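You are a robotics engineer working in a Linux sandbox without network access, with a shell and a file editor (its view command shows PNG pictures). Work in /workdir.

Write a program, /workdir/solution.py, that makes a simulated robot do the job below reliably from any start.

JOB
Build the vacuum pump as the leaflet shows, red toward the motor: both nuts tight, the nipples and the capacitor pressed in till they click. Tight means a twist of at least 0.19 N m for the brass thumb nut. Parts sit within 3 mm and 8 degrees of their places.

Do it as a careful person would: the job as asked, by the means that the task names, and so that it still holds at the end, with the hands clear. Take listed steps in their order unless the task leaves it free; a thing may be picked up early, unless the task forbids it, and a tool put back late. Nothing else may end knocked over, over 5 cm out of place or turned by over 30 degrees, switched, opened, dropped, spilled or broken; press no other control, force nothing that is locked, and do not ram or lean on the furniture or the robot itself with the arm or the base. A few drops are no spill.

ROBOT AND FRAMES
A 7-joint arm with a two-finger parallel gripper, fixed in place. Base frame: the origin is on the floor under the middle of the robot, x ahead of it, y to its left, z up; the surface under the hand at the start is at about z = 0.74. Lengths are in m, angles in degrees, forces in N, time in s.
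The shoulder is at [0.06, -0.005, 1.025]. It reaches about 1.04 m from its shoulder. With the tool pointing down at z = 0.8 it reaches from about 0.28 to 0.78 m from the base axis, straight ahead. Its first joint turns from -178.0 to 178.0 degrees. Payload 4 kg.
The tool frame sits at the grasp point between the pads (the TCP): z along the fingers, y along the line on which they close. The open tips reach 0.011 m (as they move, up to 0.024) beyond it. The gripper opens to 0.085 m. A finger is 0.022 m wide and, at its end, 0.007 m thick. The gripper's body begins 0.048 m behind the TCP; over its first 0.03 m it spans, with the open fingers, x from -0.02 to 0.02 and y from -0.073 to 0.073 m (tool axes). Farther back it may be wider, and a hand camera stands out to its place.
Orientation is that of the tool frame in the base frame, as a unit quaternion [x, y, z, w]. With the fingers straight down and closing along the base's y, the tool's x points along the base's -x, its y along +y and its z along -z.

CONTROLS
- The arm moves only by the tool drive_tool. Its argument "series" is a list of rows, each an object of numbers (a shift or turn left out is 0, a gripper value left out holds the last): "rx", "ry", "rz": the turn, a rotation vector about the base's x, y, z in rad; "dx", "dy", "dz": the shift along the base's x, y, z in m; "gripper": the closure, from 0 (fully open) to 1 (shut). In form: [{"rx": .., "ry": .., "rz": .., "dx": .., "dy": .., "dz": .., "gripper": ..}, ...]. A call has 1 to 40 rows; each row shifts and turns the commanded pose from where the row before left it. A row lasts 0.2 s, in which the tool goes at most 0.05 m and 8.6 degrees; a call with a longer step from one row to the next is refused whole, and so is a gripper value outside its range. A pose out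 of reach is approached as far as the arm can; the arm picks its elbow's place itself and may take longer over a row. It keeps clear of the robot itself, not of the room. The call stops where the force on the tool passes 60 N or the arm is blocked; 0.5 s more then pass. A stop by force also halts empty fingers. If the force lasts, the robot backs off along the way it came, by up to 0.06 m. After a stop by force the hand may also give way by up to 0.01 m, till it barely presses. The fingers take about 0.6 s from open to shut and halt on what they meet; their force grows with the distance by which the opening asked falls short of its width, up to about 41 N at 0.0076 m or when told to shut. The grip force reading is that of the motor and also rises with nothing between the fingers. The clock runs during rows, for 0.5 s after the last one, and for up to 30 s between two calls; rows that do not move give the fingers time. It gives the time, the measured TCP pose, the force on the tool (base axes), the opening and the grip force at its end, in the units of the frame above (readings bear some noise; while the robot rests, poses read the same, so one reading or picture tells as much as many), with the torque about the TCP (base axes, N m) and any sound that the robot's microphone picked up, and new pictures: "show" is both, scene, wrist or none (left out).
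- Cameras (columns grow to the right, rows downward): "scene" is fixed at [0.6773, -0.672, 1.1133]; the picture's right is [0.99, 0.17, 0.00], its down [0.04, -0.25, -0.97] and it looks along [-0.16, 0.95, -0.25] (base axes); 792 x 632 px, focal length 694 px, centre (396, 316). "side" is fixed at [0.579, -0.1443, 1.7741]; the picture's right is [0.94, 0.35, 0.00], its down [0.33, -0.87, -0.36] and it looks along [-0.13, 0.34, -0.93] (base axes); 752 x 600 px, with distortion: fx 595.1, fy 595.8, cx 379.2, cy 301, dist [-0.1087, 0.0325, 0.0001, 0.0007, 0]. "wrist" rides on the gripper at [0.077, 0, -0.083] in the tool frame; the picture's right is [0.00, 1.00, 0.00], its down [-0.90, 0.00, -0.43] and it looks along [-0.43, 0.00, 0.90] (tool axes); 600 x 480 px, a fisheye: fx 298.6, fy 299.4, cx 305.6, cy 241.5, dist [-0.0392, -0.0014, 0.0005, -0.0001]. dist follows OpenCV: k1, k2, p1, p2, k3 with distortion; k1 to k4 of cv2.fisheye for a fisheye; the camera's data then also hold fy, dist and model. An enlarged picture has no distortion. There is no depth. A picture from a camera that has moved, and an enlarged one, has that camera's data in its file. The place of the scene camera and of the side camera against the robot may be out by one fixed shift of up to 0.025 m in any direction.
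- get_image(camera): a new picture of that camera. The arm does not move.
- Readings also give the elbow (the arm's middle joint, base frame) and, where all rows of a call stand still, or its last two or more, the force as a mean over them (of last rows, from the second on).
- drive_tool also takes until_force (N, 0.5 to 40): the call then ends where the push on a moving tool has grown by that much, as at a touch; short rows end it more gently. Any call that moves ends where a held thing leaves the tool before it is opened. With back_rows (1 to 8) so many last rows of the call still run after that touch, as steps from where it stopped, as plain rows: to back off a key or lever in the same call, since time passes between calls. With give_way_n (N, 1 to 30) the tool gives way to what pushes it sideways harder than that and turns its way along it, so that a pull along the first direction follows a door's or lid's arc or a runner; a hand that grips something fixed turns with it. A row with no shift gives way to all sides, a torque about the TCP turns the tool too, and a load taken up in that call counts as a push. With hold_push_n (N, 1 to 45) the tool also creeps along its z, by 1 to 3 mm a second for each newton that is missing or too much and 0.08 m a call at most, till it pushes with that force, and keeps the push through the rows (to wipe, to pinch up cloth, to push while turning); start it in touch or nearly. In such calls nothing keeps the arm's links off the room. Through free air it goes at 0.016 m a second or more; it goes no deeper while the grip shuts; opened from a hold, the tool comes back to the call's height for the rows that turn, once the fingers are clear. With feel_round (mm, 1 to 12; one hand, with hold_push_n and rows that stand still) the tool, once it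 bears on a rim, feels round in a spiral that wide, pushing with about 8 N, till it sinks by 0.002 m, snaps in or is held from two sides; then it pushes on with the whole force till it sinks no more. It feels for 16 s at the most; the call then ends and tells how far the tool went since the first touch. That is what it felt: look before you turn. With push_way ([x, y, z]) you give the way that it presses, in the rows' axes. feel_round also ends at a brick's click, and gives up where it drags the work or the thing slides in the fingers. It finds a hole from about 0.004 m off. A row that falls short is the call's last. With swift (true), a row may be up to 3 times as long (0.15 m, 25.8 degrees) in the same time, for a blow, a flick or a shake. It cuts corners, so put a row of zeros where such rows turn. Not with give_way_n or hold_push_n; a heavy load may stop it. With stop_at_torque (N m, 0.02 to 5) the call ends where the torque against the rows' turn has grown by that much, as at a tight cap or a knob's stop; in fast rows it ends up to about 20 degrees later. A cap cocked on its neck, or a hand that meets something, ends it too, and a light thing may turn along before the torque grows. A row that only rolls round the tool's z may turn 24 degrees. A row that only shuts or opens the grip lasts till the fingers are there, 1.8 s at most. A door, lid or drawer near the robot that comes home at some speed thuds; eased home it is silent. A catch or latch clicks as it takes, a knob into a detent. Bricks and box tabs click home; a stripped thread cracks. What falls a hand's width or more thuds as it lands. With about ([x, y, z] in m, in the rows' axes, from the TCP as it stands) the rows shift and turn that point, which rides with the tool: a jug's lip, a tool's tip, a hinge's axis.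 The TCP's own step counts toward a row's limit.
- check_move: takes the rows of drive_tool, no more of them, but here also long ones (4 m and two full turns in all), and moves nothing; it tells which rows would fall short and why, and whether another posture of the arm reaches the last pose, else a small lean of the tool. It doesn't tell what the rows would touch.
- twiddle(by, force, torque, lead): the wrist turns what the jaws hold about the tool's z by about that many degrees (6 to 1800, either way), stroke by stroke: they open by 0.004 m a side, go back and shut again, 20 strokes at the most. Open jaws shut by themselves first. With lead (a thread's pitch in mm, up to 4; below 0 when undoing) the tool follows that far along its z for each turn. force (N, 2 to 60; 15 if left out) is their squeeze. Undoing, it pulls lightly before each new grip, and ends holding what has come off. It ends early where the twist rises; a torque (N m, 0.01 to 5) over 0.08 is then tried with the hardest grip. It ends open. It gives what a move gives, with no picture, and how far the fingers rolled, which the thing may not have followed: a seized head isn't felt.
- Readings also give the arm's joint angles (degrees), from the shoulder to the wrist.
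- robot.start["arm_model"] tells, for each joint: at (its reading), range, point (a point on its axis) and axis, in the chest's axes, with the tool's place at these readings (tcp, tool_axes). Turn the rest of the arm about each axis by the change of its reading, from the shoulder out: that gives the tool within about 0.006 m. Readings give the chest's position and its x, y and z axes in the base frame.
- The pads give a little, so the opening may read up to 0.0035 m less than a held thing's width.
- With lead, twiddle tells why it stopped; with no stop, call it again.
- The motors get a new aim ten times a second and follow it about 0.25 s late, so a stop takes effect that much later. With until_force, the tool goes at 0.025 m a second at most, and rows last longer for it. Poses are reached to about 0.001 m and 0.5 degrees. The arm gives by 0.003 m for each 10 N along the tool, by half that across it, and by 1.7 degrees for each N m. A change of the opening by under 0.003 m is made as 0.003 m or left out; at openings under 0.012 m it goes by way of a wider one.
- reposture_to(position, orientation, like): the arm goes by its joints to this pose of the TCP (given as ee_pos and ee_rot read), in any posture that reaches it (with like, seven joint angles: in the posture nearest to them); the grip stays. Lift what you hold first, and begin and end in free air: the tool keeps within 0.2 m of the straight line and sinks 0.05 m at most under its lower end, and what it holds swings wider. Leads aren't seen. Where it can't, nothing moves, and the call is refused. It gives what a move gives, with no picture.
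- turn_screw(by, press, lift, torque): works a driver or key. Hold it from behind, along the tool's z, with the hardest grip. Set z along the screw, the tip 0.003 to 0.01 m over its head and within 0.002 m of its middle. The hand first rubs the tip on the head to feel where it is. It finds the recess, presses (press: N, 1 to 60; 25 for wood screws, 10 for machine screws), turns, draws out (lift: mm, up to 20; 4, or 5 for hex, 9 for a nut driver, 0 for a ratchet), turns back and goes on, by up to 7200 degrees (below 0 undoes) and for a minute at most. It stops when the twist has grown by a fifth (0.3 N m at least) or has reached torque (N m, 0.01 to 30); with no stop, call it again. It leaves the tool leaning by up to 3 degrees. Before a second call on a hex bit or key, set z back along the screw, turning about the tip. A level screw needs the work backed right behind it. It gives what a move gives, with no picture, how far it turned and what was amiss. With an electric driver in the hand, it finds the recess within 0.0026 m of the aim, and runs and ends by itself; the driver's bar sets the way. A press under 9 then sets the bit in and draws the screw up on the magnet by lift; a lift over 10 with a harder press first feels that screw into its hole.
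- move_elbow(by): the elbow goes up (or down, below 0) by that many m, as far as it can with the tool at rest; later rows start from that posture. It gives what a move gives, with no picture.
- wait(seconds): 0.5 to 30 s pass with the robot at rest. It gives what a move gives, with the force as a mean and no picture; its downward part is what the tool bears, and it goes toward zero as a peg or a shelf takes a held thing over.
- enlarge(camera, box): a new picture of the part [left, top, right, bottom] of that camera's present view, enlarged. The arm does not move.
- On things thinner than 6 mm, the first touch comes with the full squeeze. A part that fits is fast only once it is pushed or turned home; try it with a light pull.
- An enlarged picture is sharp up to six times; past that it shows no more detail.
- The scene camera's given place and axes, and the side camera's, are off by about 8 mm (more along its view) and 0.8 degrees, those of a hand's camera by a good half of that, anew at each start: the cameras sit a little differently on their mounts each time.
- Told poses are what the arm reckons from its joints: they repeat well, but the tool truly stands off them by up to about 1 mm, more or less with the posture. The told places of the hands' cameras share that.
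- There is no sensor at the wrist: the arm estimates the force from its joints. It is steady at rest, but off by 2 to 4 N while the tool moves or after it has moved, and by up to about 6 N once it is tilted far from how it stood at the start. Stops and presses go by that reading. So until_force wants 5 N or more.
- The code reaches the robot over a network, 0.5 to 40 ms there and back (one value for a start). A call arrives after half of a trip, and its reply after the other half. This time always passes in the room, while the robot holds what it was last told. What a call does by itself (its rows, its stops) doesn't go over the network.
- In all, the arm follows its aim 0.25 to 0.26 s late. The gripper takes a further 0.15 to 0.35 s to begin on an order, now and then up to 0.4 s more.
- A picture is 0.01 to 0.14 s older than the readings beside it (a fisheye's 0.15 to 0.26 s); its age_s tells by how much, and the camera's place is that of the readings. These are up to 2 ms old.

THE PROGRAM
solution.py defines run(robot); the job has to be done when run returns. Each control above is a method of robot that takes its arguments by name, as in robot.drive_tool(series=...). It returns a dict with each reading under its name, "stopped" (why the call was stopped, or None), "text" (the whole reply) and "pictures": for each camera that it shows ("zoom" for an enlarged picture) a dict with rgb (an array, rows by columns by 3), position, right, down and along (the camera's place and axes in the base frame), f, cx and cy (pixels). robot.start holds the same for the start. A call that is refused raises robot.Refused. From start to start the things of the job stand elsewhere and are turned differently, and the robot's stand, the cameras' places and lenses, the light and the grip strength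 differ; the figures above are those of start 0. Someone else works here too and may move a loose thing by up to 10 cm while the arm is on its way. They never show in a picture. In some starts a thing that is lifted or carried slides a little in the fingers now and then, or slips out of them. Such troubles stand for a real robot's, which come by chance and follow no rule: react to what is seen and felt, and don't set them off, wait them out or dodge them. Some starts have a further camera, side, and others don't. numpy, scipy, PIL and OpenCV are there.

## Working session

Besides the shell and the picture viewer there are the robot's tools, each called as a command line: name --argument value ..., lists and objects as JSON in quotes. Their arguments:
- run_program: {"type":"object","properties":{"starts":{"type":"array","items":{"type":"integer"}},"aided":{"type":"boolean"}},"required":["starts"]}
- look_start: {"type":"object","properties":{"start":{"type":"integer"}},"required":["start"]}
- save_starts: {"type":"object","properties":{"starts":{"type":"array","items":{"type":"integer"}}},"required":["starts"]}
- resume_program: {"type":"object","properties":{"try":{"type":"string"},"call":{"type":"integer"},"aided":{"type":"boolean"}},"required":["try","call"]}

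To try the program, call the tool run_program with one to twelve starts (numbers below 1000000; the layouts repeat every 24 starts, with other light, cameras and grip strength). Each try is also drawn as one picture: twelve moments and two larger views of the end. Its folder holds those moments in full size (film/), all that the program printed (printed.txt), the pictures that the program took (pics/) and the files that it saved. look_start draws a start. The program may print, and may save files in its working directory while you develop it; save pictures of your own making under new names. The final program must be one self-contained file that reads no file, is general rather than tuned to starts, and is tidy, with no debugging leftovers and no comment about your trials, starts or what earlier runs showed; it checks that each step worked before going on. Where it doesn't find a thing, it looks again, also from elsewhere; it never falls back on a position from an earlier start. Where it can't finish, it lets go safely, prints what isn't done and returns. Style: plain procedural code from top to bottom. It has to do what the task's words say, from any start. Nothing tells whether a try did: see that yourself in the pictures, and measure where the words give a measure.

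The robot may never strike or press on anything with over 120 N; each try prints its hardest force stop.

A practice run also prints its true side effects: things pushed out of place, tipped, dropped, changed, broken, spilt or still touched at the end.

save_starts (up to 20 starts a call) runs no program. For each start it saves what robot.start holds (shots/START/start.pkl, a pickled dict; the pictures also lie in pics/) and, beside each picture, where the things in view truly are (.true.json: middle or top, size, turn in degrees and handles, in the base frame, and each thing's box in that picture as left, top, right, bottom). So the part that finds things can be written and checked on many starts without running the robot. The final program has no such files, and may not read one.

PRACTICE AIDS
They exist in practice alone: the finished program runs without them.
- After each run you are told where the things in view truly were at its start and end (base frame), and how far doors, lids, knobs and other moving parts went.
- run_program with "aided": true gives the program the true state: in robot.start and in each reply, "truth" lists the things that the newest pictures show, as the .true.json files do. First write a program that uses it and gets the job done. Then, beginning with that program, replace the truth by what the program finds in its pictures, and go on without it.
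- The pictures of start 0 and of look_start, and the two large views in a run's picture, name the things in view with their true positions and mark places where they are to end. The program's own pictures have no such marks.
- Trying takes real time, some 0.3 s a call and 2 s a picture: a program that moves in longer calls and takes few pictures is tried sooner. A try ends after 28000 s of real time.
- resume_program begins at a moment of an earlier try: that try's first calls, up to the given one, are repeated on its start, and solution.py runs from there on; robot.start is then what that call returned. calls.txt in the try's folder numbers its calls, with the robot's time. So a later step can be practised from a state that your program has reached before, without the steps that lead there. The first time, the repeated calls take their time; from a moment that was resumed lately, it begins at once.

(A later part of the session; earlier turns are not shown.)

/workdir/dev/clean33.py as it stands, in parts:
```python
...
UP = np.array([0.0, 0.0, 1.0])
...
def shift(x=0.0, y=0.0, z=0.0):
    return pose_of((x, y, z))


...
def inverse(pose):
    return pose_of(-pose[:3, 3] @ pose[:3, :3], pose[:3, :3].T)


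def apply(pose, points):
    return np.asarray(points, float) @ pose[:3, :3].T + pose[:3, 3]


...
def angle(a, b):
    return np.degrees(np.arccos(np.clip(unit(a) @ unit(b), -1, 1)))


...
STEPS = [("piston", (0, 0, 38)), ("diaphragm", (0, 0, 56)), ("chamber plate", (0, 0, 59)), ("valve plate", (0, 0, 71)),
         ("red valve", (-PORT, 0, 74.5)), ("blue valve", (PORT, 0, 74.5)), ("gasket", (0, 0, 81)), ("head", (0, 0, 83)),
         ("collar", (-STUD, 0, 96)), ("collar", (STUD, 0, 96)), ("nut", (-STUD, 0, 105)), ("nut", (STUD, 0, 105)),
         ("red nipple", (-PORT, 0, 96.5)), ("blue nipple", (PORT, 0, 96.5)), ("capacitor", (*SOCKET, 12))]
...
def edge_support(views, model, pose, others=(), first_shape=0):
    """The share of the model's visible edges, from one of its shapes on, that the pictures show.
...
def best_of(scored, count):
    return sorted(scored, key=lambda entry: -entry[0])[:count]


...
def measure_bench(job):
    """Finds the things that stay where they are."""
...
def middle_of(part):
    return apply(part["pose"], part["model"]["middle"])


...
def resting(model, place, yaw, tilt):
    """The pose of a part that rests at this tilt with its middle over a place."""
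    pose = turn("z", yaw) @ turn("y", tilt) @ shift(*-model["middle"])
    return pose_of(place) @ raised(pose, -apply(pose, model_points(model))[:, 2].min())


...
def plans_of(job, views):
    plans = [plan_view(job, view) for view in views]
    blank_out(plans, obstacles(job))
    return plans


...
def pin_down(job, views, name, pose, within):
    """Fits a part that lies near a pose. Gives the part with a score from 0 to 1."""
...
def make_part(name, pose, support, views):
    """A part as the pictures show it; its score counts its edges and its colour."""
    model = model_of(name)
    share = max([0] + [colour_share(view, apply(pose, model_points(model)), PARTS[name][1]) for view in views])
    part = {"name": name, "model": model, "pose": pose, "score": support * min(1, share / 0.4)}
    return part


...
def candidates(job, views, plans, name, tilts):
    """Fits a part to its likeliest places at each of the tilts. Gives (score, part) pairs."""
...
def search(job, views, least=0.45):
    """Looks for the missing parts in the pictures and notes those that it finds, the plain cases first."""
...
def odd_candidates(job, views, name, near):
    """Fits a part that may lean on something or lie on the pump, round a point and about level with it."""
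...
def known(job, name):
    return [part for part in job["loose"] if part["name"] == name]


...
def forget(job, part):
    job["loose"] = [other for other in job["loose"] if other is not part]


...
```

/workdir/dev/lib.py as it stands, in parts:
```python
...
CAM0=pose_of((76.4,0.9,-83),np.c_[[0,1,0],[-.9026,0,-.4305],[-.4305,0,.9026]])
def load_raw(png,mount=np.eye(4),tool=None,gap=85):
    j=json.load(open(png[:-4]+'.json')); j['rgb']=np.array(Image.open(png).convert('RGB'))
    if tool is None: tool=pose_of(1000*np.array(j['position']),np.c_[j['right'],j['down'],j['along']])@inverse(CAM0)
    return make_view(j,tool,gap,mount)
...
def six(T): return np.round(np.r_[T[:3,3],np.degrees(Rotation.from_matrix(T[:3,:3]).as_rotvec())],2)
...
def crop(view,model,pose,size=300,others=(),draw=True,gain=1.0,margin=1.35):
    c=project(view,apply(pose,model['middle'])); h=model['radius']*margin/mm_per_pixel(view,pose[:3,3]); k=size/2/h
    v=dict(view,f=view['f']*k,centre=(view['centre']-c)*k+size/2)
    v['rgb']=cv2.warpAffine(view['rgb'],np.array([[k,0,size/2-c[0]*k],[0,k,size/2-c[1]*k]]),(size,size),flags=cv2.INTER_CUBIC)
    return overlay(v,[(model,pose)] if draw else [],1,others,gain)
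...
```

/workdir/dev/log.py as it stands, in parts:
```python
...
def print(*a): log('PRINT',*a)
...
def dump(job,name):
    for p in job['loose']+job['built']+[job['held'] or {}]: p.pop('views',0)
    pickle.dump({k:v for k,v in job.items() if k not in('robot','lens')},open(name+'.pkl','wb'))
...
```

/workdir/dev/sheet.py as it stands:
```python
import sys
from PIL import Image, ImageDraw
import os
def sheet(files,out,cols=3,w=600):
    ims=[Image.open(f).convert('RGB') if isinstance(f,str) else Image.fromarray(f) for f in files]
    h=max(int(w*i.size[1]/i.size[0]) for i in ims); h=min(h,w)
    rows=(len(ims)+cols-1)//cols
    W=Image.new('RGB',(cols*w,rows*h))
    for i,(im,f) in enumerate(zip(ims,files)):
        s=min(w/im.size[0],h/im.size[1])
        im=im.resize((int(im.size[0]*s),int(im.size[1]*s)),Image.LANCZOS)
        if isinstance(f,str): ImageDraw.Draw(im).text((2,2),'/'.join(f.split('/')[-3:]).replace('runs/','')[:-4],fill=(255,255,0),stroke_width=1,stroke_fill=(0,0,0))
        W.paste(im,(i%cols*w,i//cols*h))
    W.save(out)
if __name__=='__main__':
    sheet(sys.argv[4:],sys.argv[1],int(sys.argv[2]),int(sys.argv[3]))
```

run_program --starts '[240,242,244,245,246,247]'

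```text
start 240: the program ran to its end; ended at 1494 s after 791 calls; force stops 0; side effects: none; picture: runs/038_start240/film.png
truly, at the start (base frame, m): piston middle [0.405, 0.227, 0.759], turned -62.0 degrees; diaphragm middle [0.409, 0.583, 0.759], turned -138.0 degrees; chamber plate middle [0.289, 0.462, 0.756], turned -45.0 degrees; valve plate middle [0.216, 0.416, 0.755], turned 116.0 degrees; red valve middle [0.432, 0.192, 0.757], turned 124.0 degrees; blue valve middle [0.479, 0.215, 0.757], turned 78.0 degrees; pump gasket middle [0.455, 0.444, 0.759], turned -45.0 degrees; pump head middle [0.692, 0.111, 0.76], turned 9.0 degrees; steel collar middle [0.898, 0.065, 0.754], turned -12.0 degrees; steel collar middle [0.641, -0.004, 0.754], turned -72.0 degrees; brass thumb nut middle [0.719, 0.285, 0.757], turned -157.0 degrees; brass thumb nut middle [0.791, 0.015, 0.757], turned 111.0 degrees; red hose nipple middle [0.581, -0.003, 0.758], turned 46.0 degrees; blue hose nipple middle [0.706, 0.013, 0.758], turned -42.0 degrees; motor capacitor middle [0.743, -0.039, 0.762], turned 70.0 degrees
truly, at the end (base frame, m): piston middle [0.565, 0.242, 0.797], turned -137.0 degrees; diaphragm middle [0.565, 0.242, 0.813], turned 135.0 degrees; chamber plate middle [0.566, 0.242, 0.815], turned 134.0 degrees; valve plate middle [0.566, 0.242, 0.826], turned -45.0 degrees; red valve middle [0.557, 0.25, 0.832], turned 49.0 degrees; blue valve middle [0.574, 0.232, 0.832], turned 3.0 degrees; pump gasket middle [0.566, 0.242, 0.832], turned 135.0 degrees; pump head middle [0.565, 0.242, 0.844], turned -45.0 degrees; steel collar middle [0.593, 0.214, 0.851], turned -24.0 degrees; steel collar middle [0.538, 0.27, 0.851], turned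 -115.0 degrees; brass thumb nut middle [0.538, 0.27, 0.862], turned 93.0 degrees; brass thumb nut middle [0.593, 0.215, 0.862], turned 20.0 degrees; red hose nipple middle [0.556, 0.251, 0.863], turned -114.0 degrees; blue hose nipple middle [0.574, 0.233, 0.863], turned -95.0 degrees; motor capacitor middle [0.543, 0.339, 0.785], turned -16.0 degrees; pump body middle [0.551, 0.278, 0.809], turned -45.0 degrees
blue valve: it is nowhere to be seen
The pump is built.

start 242: the program ran to its end; ended at 1340 s after 724 calls; force stops 0; side effects: none; picture: runs/038_start242/film.png
truly, at the start (base frame, m): piston middle [0.423, 0.414, 0.759], turned 131.0 degrees; diaphragm middle [0.221, 0.491, 0.757], turned 178.0 degrees; chamber plate middle [0.449, 0.662, 0.753], turned -112.0 degrees; valve plate middle [0.26, 0.363, 0.755], turned -50.0 degrees; red valve middle [0.421, 0.31, 0.757], turned -123.0 degrees; blue valve middle [0.499, 0.26, 0.757], turned 80.0 degrees; pump gasket middle [0.455, 0.515, 0.759], turned -45.0 degrees; pump head middle [0.757, 0.178, 0.76], turned 140.0 degrees; steel collar middle [0.85, 0.106, 0.754], turned 53.0 degrees; steel collar middle [0.728, 0.083, 0.754], turned -174.0 degrees; brass thumb nut middle [0.567, 0.037, 0.749], turned 75.0 degrees; brass thumb nut middle [0.875, 0.167, 0.757], turned -85.0 degrees; red hose nipple middle [0.687, 0.17, 0.758], turned 61.0 degrees; blue hose nipple middle [0.661, 0.08, 0.758], turned 57.0 degrees; motor capacitor middle [0.787, 0.069, 0.763], turned 133.0 degrees
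truly, at the end (base frame, m): piston middle [0.565, 0.313, 0.797], turned 37.0 degrees; diaphragm middle [0.565, 0.313, 0.813], turned 135.0 degrees; chamber plate middle [0.565, 0.313, 0.815], turned 135.0 degrees; valve plate middle [0.566, 0.313, 0.826], turned 135.0 degrees; red valve middle [0.557, 0.322, 0.832], turned 146.0 degrees; blue valve middle [0.575, 0.304, 0.832], turned 4.0 degrees; pump gasket middle [0.565, 0.313, 0.832], turned 135.0 degrees; pump head middle [0.565, 0.313, 0.844], turned -45.0 degrees; steel collar middle [0.593, 0.285, 0.851], turned 37.0 degrees; steel collar middle [0.538, 0.341, 0.851], turned 140.0 degrees; brass thumb nut middle [0.538, 0.341, 0.862], turned -57.0 degrees; brass thumb nut middle [0.593, 0.286, 0.862], turned -140.0 degrees; red hose nipple middle [0.556, 0.322, 0.863], turned -172.0 degrees; blue hose nipple middle [0.574, 0.305, 0.863], turned 176.0 degrees; motor capacitor middle [0.543, 0.409, 0.784], turned -21.0 degrees; pump body middle [0.551, 0.349, 0.809], turned -45.0 degrees
diaphragm: the fingers did not get round it
The pump is built.

start 244: the program ran to its end; ended at 1227 s after 634 calls; force stops 0; side effects: none; picture: runs/038_start244/film.png
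truly, at the start (base frame, m): piston middle [0.467, 0.23, 0.759], turned 139.0 degrees; diaphragm middle [0.221, 0.546, 0.757], turned 132.0 degrees; chamber plate middle [0.296, 0.395, 0.756], turned -41.0 degrees; valve plate middle [0.167, 0.461, 0.755], turned 140.0 degrees; red valve middle [0.359, 0.252, 0.757], turned 123.0 degrees; blue valve middle [0.395, 0.353, 0.757], turned 20.0 degrees; pump gasket middle [0.42, 0.479, 0.759], turned -45.0 degrees; pump head middle [0.715, 0.183, 0.76], turned 138.0 degrees; steel collar middle [0.484, 0.102, 0.754], turned -3.0 degrees; steel collar middle [0.668, -0.008, 0.754], turned 140.0 degrees; brass thumb nut middle [0.641, 0.362, 0.757], turned -178.0 degrees; brass thumb nut middle [0.6, 0.023, 0.757], turned -175.0 degrees; red hose nipple middle [0.752, 0.081, 0.758], turned -40.0 degrees; blue hose nipple middle [0.636, -0.041, 0.758], turned 121.0 degrees; motor capacitor middle [0.627, 0.077, 0.762], turned 62.0 degrees; pump body middle [0.515, 0.313, 0.809], turned -45.0 degrees
truly, at the end (base frame, m): piston middle [0.53, 0.278, 0.797], turned 61.0 degrees; diaphragm middle [0.531, 0.278, 0.813], turned -45.0 degrees; chamber plate middle [0.53, 0.278, 0.815], turned 134.0 degrees; valve plate middle [0.53, 0.278, 0.826], turned -45.0 degrees; red valve middle [0.522, 0.286, 0.832], turned 33.0 degrees; pump gasket middle [0.53, 0.278, 0.832], turned 135.0 degrees; pump head middle [0.531, 0.278, 0.844], turned -45.0 degrees; steel collar middle [0.503, 0.305, 0.851], turned -66.0 degrees; steel collar middle [0.557, 0.249, 0.851], turned 92.0 degrees; brass thumb nut middle [0.503, 0.306, 0.862], turned 68.0 degrees; brass thumb nut middle [0.557, 0.25, 0.862], turned 73.0 degrees; red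 hose nipple middle [0.522, 0.286, 0.863], turned -112.0 degrees; blue hose nipple middle [0.539, 0.269, 0.863], turned -163.0 degrees; motor capacitor middle [0.508, 0.374, 0.784], turned -36.0 degrees; pump body middle [0.516, 0.313, 0.809], turned -45.0 degrees; vacuum pump board middle [0.491, 0.289, 0.749], turned -45.0 degrees
The pump is built.

start 245: the program ran to its end; ended at 1264 s after 651 calls; force stops 0; side effects: none; picture: runs/038_start245/film.png
truly, at the start (base frame, m): piston middle [0.516, 0.18, 0.759], turned 125.0 degrees; diaphragm middle [0.442, 0.506, 0.767], turned 121.0 degrees; chamber plate middle [0.247, 0.513, 0.756], turned -101.0 degrees; valve plate middle [0.27, 0.365, 0.755], turned 41.0 degrees; red valve middle [0.413, 0.339, 0.757], turned -69.0 degrees; blue valve middle [0.488, 0.221, 0.757], turned -30.0 degrees; pump gasket middle [0.491, 0.48, 0.759], turned -45.0 degrees; pump head middle [0.77, 0.207, 0.76], turned -45.0 degrees; steel collar middle [0.889, 0.221, 0.744], turned -96.0 degrees; steel collar middle [0.75, 0.122, 0.754], turned -31.0 degrees; brass thumb nut middle [0.38, 0.29, 0.757], turned -112.0 degrees; brass thumb nut middle [0.723, 0.08, 0.757], turned 60.0 degrees; red hose nipple middle [0.723, -0.064, 0.758], turned 99.0 degrees; blue hose nipple middle [0.849, 0.061, 0.758], turned 75.0 degrees; motor capacitor middle [0.878, 0.141, 0.763], turned 138.0 degrees; pump body middle [0.586, 0.313, 0.809], turned -45.0 degrees
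truly, at the end (base frame, m): piston middle [0.6, 0.278, 0.797], turned 65.0 degrees; diaphragm middle [0.6, 0.278, 0.813], turned -45.0 degrees; chamber plate middle [0.601, 0.278, 0.815], turned 135.0 degrees; valve plate middle [0.601, 0.278, 0.826], turned -45.0 degrees; red valve middle [0.592, 0.286, 0.832], turned -177.0 degrees; blue valve middle [0.61, 0.268, 0.832], turned -105.0 degrees; pump gasket middle [0.601, 0.278, 0.832], turned 135.0 degrees; pump head middle [0.6, 0.277, 0.844], turned -45.0 degrees; steel collar middle [0.628, 0.25, 0.851], turned -116.0 degrees; steel collar middle [0.574, 0.305, 0.851], turned -92.0 degrees; brass thumb nut middle [0.628, 0.25, 0.862], turned 113.0 degrees; brass thumb nut middle [0.573, 0.305, 0.862], turned -57.0 degrees; red hose nipple middle [0.592, 0.286, 0.863], turned -107.0 degrees; blue hose nipple middle [0.609, 0.268, 0.863], turned -107.0 degrees; motor capacitor middle [0.578, 0.374, 0.784], turned -43.0 degrees; pump body middle [0.586, 0.313, 0.809], turned -45.0 degrees
The pump is built.

start 246: the program ran to its end; ended at 1260 s after 666 calls; force stops 0; side effects: none; picture: runs/038_start246/film.png
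truly, at the start (base frame, m): piston middle [0.304, 0.38, 0.759], turned -75.0 degrees; diaphragm middle [0.232, 0.533, 0.757], turned 104.0 degrees; chamber plate middle [0.122, 0.672, 0.756], turned 110.0 degrees; valve plate middle [0.366, 0.284, 0.755], turned 96.0 degrees; red valve middle [0.38, 0.399, 0.757], turned -42.0 degrees; blue valve middle [0.337, 0.431, 0.757], turned 19.0 degrees; pump gasket middle [0.349, 0.621, 0.759], turned -45.0 degrees; pump head middle [0.629, 0.349, 0.76], turned -45.0 degrees; steel collar middle [0.528, 0.264, 0.754], turned -125.0 degrees; steel collar middle [0.701, 0.238, 0.754], turned -109.0 degrees; brass thumb nut middle [0.509, 0.352, 0.757], turned -72.0 degrees; brass thumb nut middle [0.567, 0.078, 0.757], turned 99.0 degrees; red hose nipple middle [0.613, 0.123, 0.758], turned 143.0 degrees; blue hose nipple middle [0.69, 0.283, 0.758], turned -131.0 degrees; motor capacitor middle [0.626, 0.276, 0.762], turned 55.0 degrees
truly, at the end (base frame, m): piston middle [0.459, 0.419, 0.797], turned 1.0 degrees; diaphragm middle [0.459, 0.419, 0.813], turned 135.0 degrees; chamber plate middle [0.458, 0.419, 0.815], turned 135.0 degrees; valve plate middle [0.459, 0.419, 0.826], turned 135.0 degrees; red valve middle [0.45, 0.428, 0.832], turned 78.0 degrees; blue valve middle [0.467, 0.411, 0.832], turned 96.0 degrees; pump gasket middle [0.458, 0.419, 0.832], turned -45.0 degrees; pump head middle [0.459, 0.419, 0.844], turned -45.0 degrees; steel collar middle [0.431, 0.447, 0.851], turned -21.0 degrees; steel collar middle [0.487, 0.391, 0.851], turned 176.0 degrees; brass thumb nut middle [0.431, 0.447, 0.862], turned -140.0 degrees; brass thumb nut middle [0.486, 0.391, 0.862], turned -21.0 degrees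; red hose nipple middle [0.45, 0.428, 0.863], turned -11.0 degrees; blue hose nipple middle [0.468, 0.41, 0.863], turned 37.0 degrees; motor capacitor middle [0.437, 0.515, 0.784], turned -56.0 degrees; pump body middle [0.445, 0.455, 0.809], turned -45.0 degrees
The pump is built.

start 247: the program ran to its end; ended at 1401 s after 744 calls; force stops 0; side effects: none; picture: runs/038_start247/film.png
truly, at the start (base frame, m): piston middle [0.278, 0.351, 0.759], turned 30.0 degrees; diaphragm middle [0.195, 0.596, 0.761], turned 0.0 degrees; chamber plate middle [0.248, 0.215, 0.754], turned -40.0 degrees; valve plate middle [0.096, 0.424, 0.755], turned 52.0 degrees; red valve middle [0.344, 0.256, 0.757], turned -63.0 degrees; blue valve middle [0.245, 0.317, 0.757], turned 137.0 degrees; pump gasket middle [0.349, 0.479, 0.759], turned -45.0 degrees; pump head middle [0.755, 0.148, 0.76], turned 76.0 degrees; steel collar middle [0.303, 0.147, 0.744], turned -69.0 degrees; steel collar middle [0.619, 0.132, 0.754], turned 47.0 degrees; brass thumb nut middle [0.443, 0.155, 0.757], turned 121.0 degrees; brass thumb nut middle [0.537, 0.098, 0.757], turned 120.0 degrees; red hose nipple middle [0.681, 0.06, 0.758], turned 61.0 degrees; blue hose nipple middle [0.547, 0.025, 0.758], turned 114.0 degrees; motor capacitor middle [0.619, 0.011, 0.762], turned 28.0 degrees; pump body middle [0.445, 0.313, 0.809], turned -45.0 degrees
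truly, at the end (base frame, m): piston middle [0.459, 0.278, 0.797], turned -75.0 degrees; diaphragm middle [0.459, 0.278, 0.813], turned -45.0 degrees; chamber plate middle [0.459, 0.278, 0.815], turned -45.0 degrees; valve plate middle [0.46, 0.278, 0.826], turned -45.0 degrees; red valve middle [0.451, 0.287, 0.832], turned -153.0 degrees; blue valve middle [0.469, 0.268, 0.832], turned 32.0 degrees; pump gasket middle [0.459, 0.278, 0.832], turned 134.0 degrees; pump head middle [0.459, 0.278, 0.844], turned -46.0 degrees; steel collar middle [0.432, 0.306, 0.851], turned -159.0 degrees; steel collar middle [0.487, 0.25, 0.851], turned -14.0 degrees; brass thumb nut middle [0.487, 0.25, 0.862], turned -36.0 degrees; brass thumb nut middle [0.432, 0.306, 0.862], turned 11.0 degrees; red hose nipple middle [0.451, 0.287, 0.863], turned -78.0 degrees; blue hose nipple middle [0.468, 0.269, 0.863], turned -79.0 degrees; motor capacitor middle [0.437, 0.374, 0.785], turned -34.0 degrees; pump body middle [0.445, 0.313, 0.809], turned -45.0 degrees
valve plate: it slipped out of the fingers
head: it slipped out of the fingers
nut: it slipped out of the fingers
The pump is built.
```

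```bash
cd /workdir; python3 - <<'E'
import sys,glob,json,re; sys.path.insert(0,'dev')
from sheet import sheet
from PIL import Image
import numpy as np,cv2
def L(r): return sorted(glob.glob('runs/%s/pics/*_zoom.png'%r),key=lambda f:int(re.findall(r'(\d+)_zoom',f)[0]))
def im(f):
    a=cv2.resize(np.array(Image.open(f).convert('RGB')),(160,160),interpolation=cv2.INTER_AREA); cv2.putText(a,re.findall(r'(\d+)_zoom',f)[0],(2,14),0,.5,(0,255,0),1); return a
sheet([im(f) for f in L('038_start244')[61:69]+L('038_start240')[58:90]],'/tmp/w/a.png',8,160)
E
```

```text
(no output)
```

View /tmp/w/a.png

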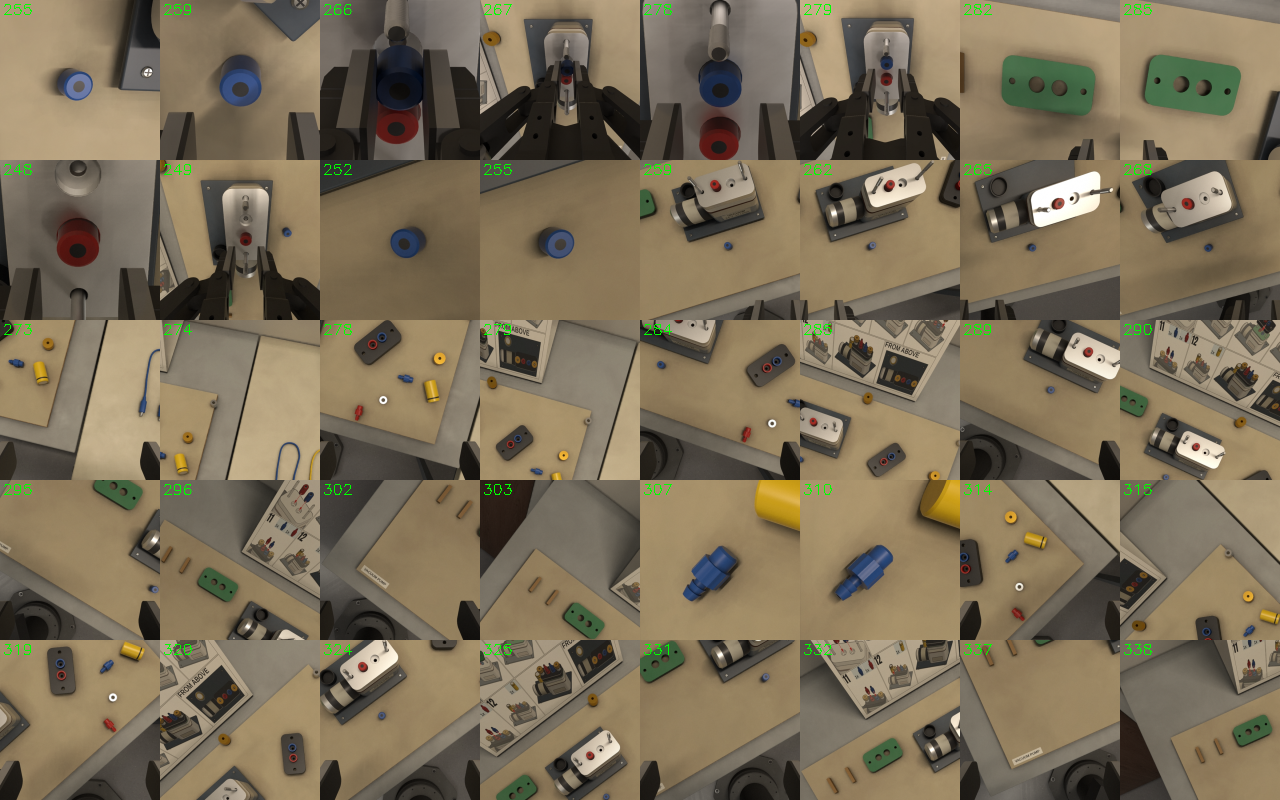

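```bash
cd /workdir && cat > dev/offline.py <<'E'
exec(open('/workdir/dev/lib.py').read())
import re
np.set_printoptions(legacy='1.25',suppress=True)
def rel(job,p): return '%s %.2f t%d %s'%(p['name'],p['score'],angle(p['pose'][:3,2],UP),np.round(apply(inverse(job['pump']),middle_of(p)),1))
def zooms(r): return sorted(glob.glob('/workdir/runs/%s/pics/*_zoom.png'%r),key=lambda f:int(re.findall(r'(\d+)_zoom',f)[0]))
def rebuild(r):
    global look,view_from
    Z=iter(zooms(r)); job={'fixed':[],'mount':np.eye(4),'loose':[],'built':[],'held':None,'false finds':[],'shoulder':np.array([60,-5,1025.]),'tool':np.eye(4),'camera':CAM0}
    look=lambda job,*a: load_raw(next(Z),job['mount']); view_from=lambda *a: True
    measure_bench(job); search(job,[look(job) for _ in range(12)]); return job
def pic(r,job,n,gap=85): return load_raw('/workdir/runs/%s/pics/%03d_zoom.png'%(r,n),job['mount'],gap=gap)
E
cat > /tmp/w/t8.py <<'E'
exec(open('/workdir/dev/offline.py').read())
r='038_start240'; job=rebuild(r); pickle.dump(job,open('/tmp/w/j240.pkl','wb')); print(six(job['mount']),[rel(job,p) for p in job['loose'] if 'blue' in p['name']])
p=known(job,'blue valve')[0]; forget(job,p); V=[pic(r,job,n,23) for n in (252,255)]
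s=pin_down(job,V,'blue valve',p['pose'],10); print(rel(job,s),[edge_support([v],s['model'],s['pose']) for v in V])
print([rel(job,q) for _,q in best_of(odd_candidates(job,V,'blue valve',middle_of(p)),3)])
ims=[crop(v,s['model'],s['pose'],300,gain=1.5) for v in V]
for v in V:
    q=pin_down(job,[v,v],'blue valve',p['pose'],10); print(rel(job,q)); ims.append(crop(v,s['model'],q['pose'],300,gain=1.5))
sheet(ims,'/tmp/w/a.png',4,300)
E
python3 /tmp/w/t8.py
```

```text
[ 4.58 -0.38 -2.25  0.15  0.01  0.13] ['blue valve 0.87 t18 [-43.1 -80.7   7.8]', 'blue nipple 0.50 t90 [262.  -62.3   7.6]']
blue valve 0.86 t0 [-41.1 -80.    7.5] [0.700110833850696, 0.8731412471217268]
['blue valve 0.87 t0 [-41.1 -80.    7.5]', 'blue valve 0.86 t0 [-41.1 -79.9   7.5]', 'blue valve 0.86 t0 [-41.1 -79.9   7.5]']
blue valve 1.02 t0 [-40.9 -79.8   7.5]
blue valve 1.00 t0 [-41.2 -80.1   7.5]
```

View /tmp/w/a.png

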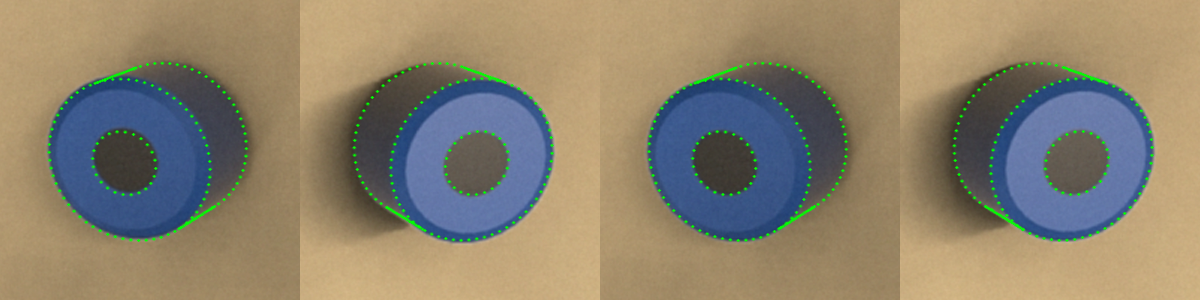

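```bash
cd /workdir && python3 - <<'E'
s=open('dev/offline.py').read()
s=s.replace("""view_from=lambda *a: True
    measure_bench(job); search""","""N=[int(re.findall(r'(\\d+)_zoom',f)[0]) for f in zooms(r)]; first=[k for k in range(20) if N[k+1]==N[k]+1][0]; left=iter(range(1,99))
    view_from=lambda *a: next(left)<first
    measure_bench(job); search""").replace("search(job,[look(job) for _ in range(12)])","job['V']=[look(job) for _ in range(12)]; search(job,job['V'])")
open('dev/offline.py','w').write(s)
E
cat > /tmp/w/t8.py <<'E'
exec(open('/workdir/dev/offline.py').read())
r='038_start240'; job=rebuild(r); print(six(job['mount']),[rel(job,p) for p in job['loose']])
p=known(job,'blue valve')[0]; forget(job,p); V=[pic(r,job,n,23) for n in (252,255)]
s=pin_down(job,V,'blue valve',p['pose'],10); print(rel(job,s),[edge_support([v],s['model'],s['pose']) for v in V])
job['loose']=[]; job['false finds']=[('blue valve',middle_of(p))]
job['built']=[make_part(n,job['pump']@shift(*pl),1,[]) for n,pl in STEPS[:5]]
search(job,[pic(r,job,n) for n in (273,274,278,279,284,285,289,290,295,296,302,303)],.38); print([rel(job,p) for p in job['loose']])
E
python3 /tmp/w/t8.py
```

```text
[ 4.58 -0.38 -2.25  0.15  0.01  0.13] ['diaphragm 0.79 t8 [-350.9  130.3    8.5]', 'chamber plate 0.86 t0 [-350.   -40.3    6. ]', 'valve plate 1.00 t0 [-369.1 -124.4    5. ]', 'gasket 0.95 t0 [-219.9   64.9    8.9]', 'head 0.93 t0 [183.   -3.2  10.5]', 'capacitor 0.81 t90 [324.8 -73.2  12.4]', 'piston 0.89 t0 [-102.2 -124.4    9. ]', 'nut 0.91 t0 [ 79.1 138.4   7. ]', 'nut 0.82 t0 [321.2  -1.4   7. ]', 'red valve 0.93 t0 [ -58.2 -130.3    7.5]', 'blue valve 0.87 t18 [-43.1 -80.7   7.8]', 'collar 0.98 t0 [ 228.1 -120.2    4.5]', 'collar 0.79 t0 [361.1 109.6   4.5]', 'red nipple 0.61 t89 [ 184.9 -162.4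    7.6]', 'blue nipple 0.50 t90 [262.  -62.3   7.6]']
blue valve 0.86 t0 [-41.1 -80.    7.5] [0.700110833850696, 0.8731412471217268]
['gasket 0.96 t0 [-219.9   64.6    9.2]', 'head 0.92 t0 [183.2  -3.3  10.5]', 'capacitor 0.88 t89 [323.7 -73.9  12.4]', 'red nipple 0.61 t89 [ 183.5 -162.3    7.7]', 'nut 0.92 t0 [321.2  -1.5   7. ]', 'nut 0.86 t0 [ 79.4 138.3   7. ]', 'collar 0.93 t0 [ 228.  -120.3    4.5]', 'collar 0.80 t0 [361.  109.2   4.5]', 'blue nipple 0.55 t90 [262.  -61.6   7.6]', 'blue valve 0.91 t0 [-40.9 -80.2   7.5]']
```

```bash
cd /workdir && cat > /tmp/w/t8.py <<'E'
exec(open('/workdir/dev/offline.py').read())
r='038_start240'; job=rebuild(r); V=job['V']; pickle.dump({k:v for k,v in job.items() if k in('pump','mount')},open('/tmp/w/j240.pkl','wb'))
n=known(job,'blue nipple')[0]; forget(job,n); p=known(job,'blue valve')[0]
print([rel(job,q) for _,q in best_of(candidates(job,V,plans_of(job,V),'blue nipple',(90,0)),8)])
print(rel(job,pin_down(job,V,'blue nipple',resting(n['model'],(*middle_of(p)[:2],job['pump'][2,3]),0,0),12)))
for s in (252,255,259,262,265,268,273,278,284,289,295,302,314,319,324,331,337): 
    v=pic(r,job,s); print(s,np.round(v['told'][:3,3]),end=';')
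print([int(re.findall(r'(\d+)_zoom',f)[0]) for f in zooms(r)][:125])
E
python3 /tmp/w/t8.py; grep -n -v drive_tool runs/038_start240/calls.txt | awk '$1+0>=240 && $1+0<=420' | grep -v wait | awk '{printf "%s ",$2}'
```

```text
['blue nipple 0.50 t90 [262.  -62.3   7.6]', 'blue nipple 0.32 t30 [266.5 -63.5  16.7]', 'blue nipple 0.29 t12 [267.3 -63.9  23.9]', 'blue nipple 0.28 t98 [268.1 -65.6  28. ]', 'blue nipple 0.27 t13 [271.1 -61.2   5.3]', 'blue nipple 0.26 t81 [271.4 -61.    8.2]']
blue nipple 0.48 t0 [-40.6 -80.6  16.5]
252 [536. 166. 965.];255 [471. 290. 967.];259 [ 466.   84. 1086.];262 [ 364.  277. 1087.];265 [ 495.  348. 1085.];268 [ 598.  153. 1085.];273 [ 742. -200. 1139.];278 [ 667.  -30. 1146.];284 [ 555.   82. 1147.];289 [ 443.  194. 1146.];295 [ 332.  306. 1146.];302 [ 221.  418. 1146.];314 [ 692.  -57. 1146.];319 [ 580.   54. 1145.];324 [ 468.  166. 1146.];331 [ 356.  277. 1146.];337 [ 245.  390. 1146.];[4, 8, 13, 17, 20, 24, 27, 32, 37, 41, 46, 52, 53, 58, 59, 63, 64, 69, 70, 75, 76, 80, 81, 85, 88, 93, 102, 103, 112, 113, 124, 125, 129, 132, 136, 145, 146, 154, 155, 158, 162, 167, 178, 179, 190, 191, 194, 197, 203, 212, 213, 220, 221, 225, 228, 232, 240, 241, 248, 249, 252, 255, 259, 262, 265, 268, 273, 274, 278, 279, 284, 285, 289, 290, 295, 296, 302, 303, 307, 310, 314, 315, 319, 320, 324, 325, 331, 332, 337, 338, 343, 344, 350, 351, 354, 357, 360, 363, 369, 370, 374, 375, 379, 380, 384, 385, 390, 391, 396, 397, 401, 404, 408, 416, 417, 424, 425, 428, 432, 436, 443, 444, 452, 453, 457]
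353.7 353.7 357.6 357.6 360.6 362.4 362.4 365.8 365.8 368.5 370.3 370.3 372.8 374.6 374.6 409.8 412.3 419.7 419.7 423.1 423.2 426.6 426.7 429.2 430.9 430.9 433.5 435.2 435.2 438.7 440.4 440.5 479.1 479.1 484.5 487.8 491.0 494.1 528.4 530.5 530.5 533.9 534.0 537.6 537.6 541.2 541.2 543.8 545.5 545.5 550.4 552.1 552.1 587.0 589.6 593.9 603.4 604.4 604.5 611.0 611.1 615.9 618.6 625.0 637.0 637.1 647.3 647.3 652.6 656.4 
```

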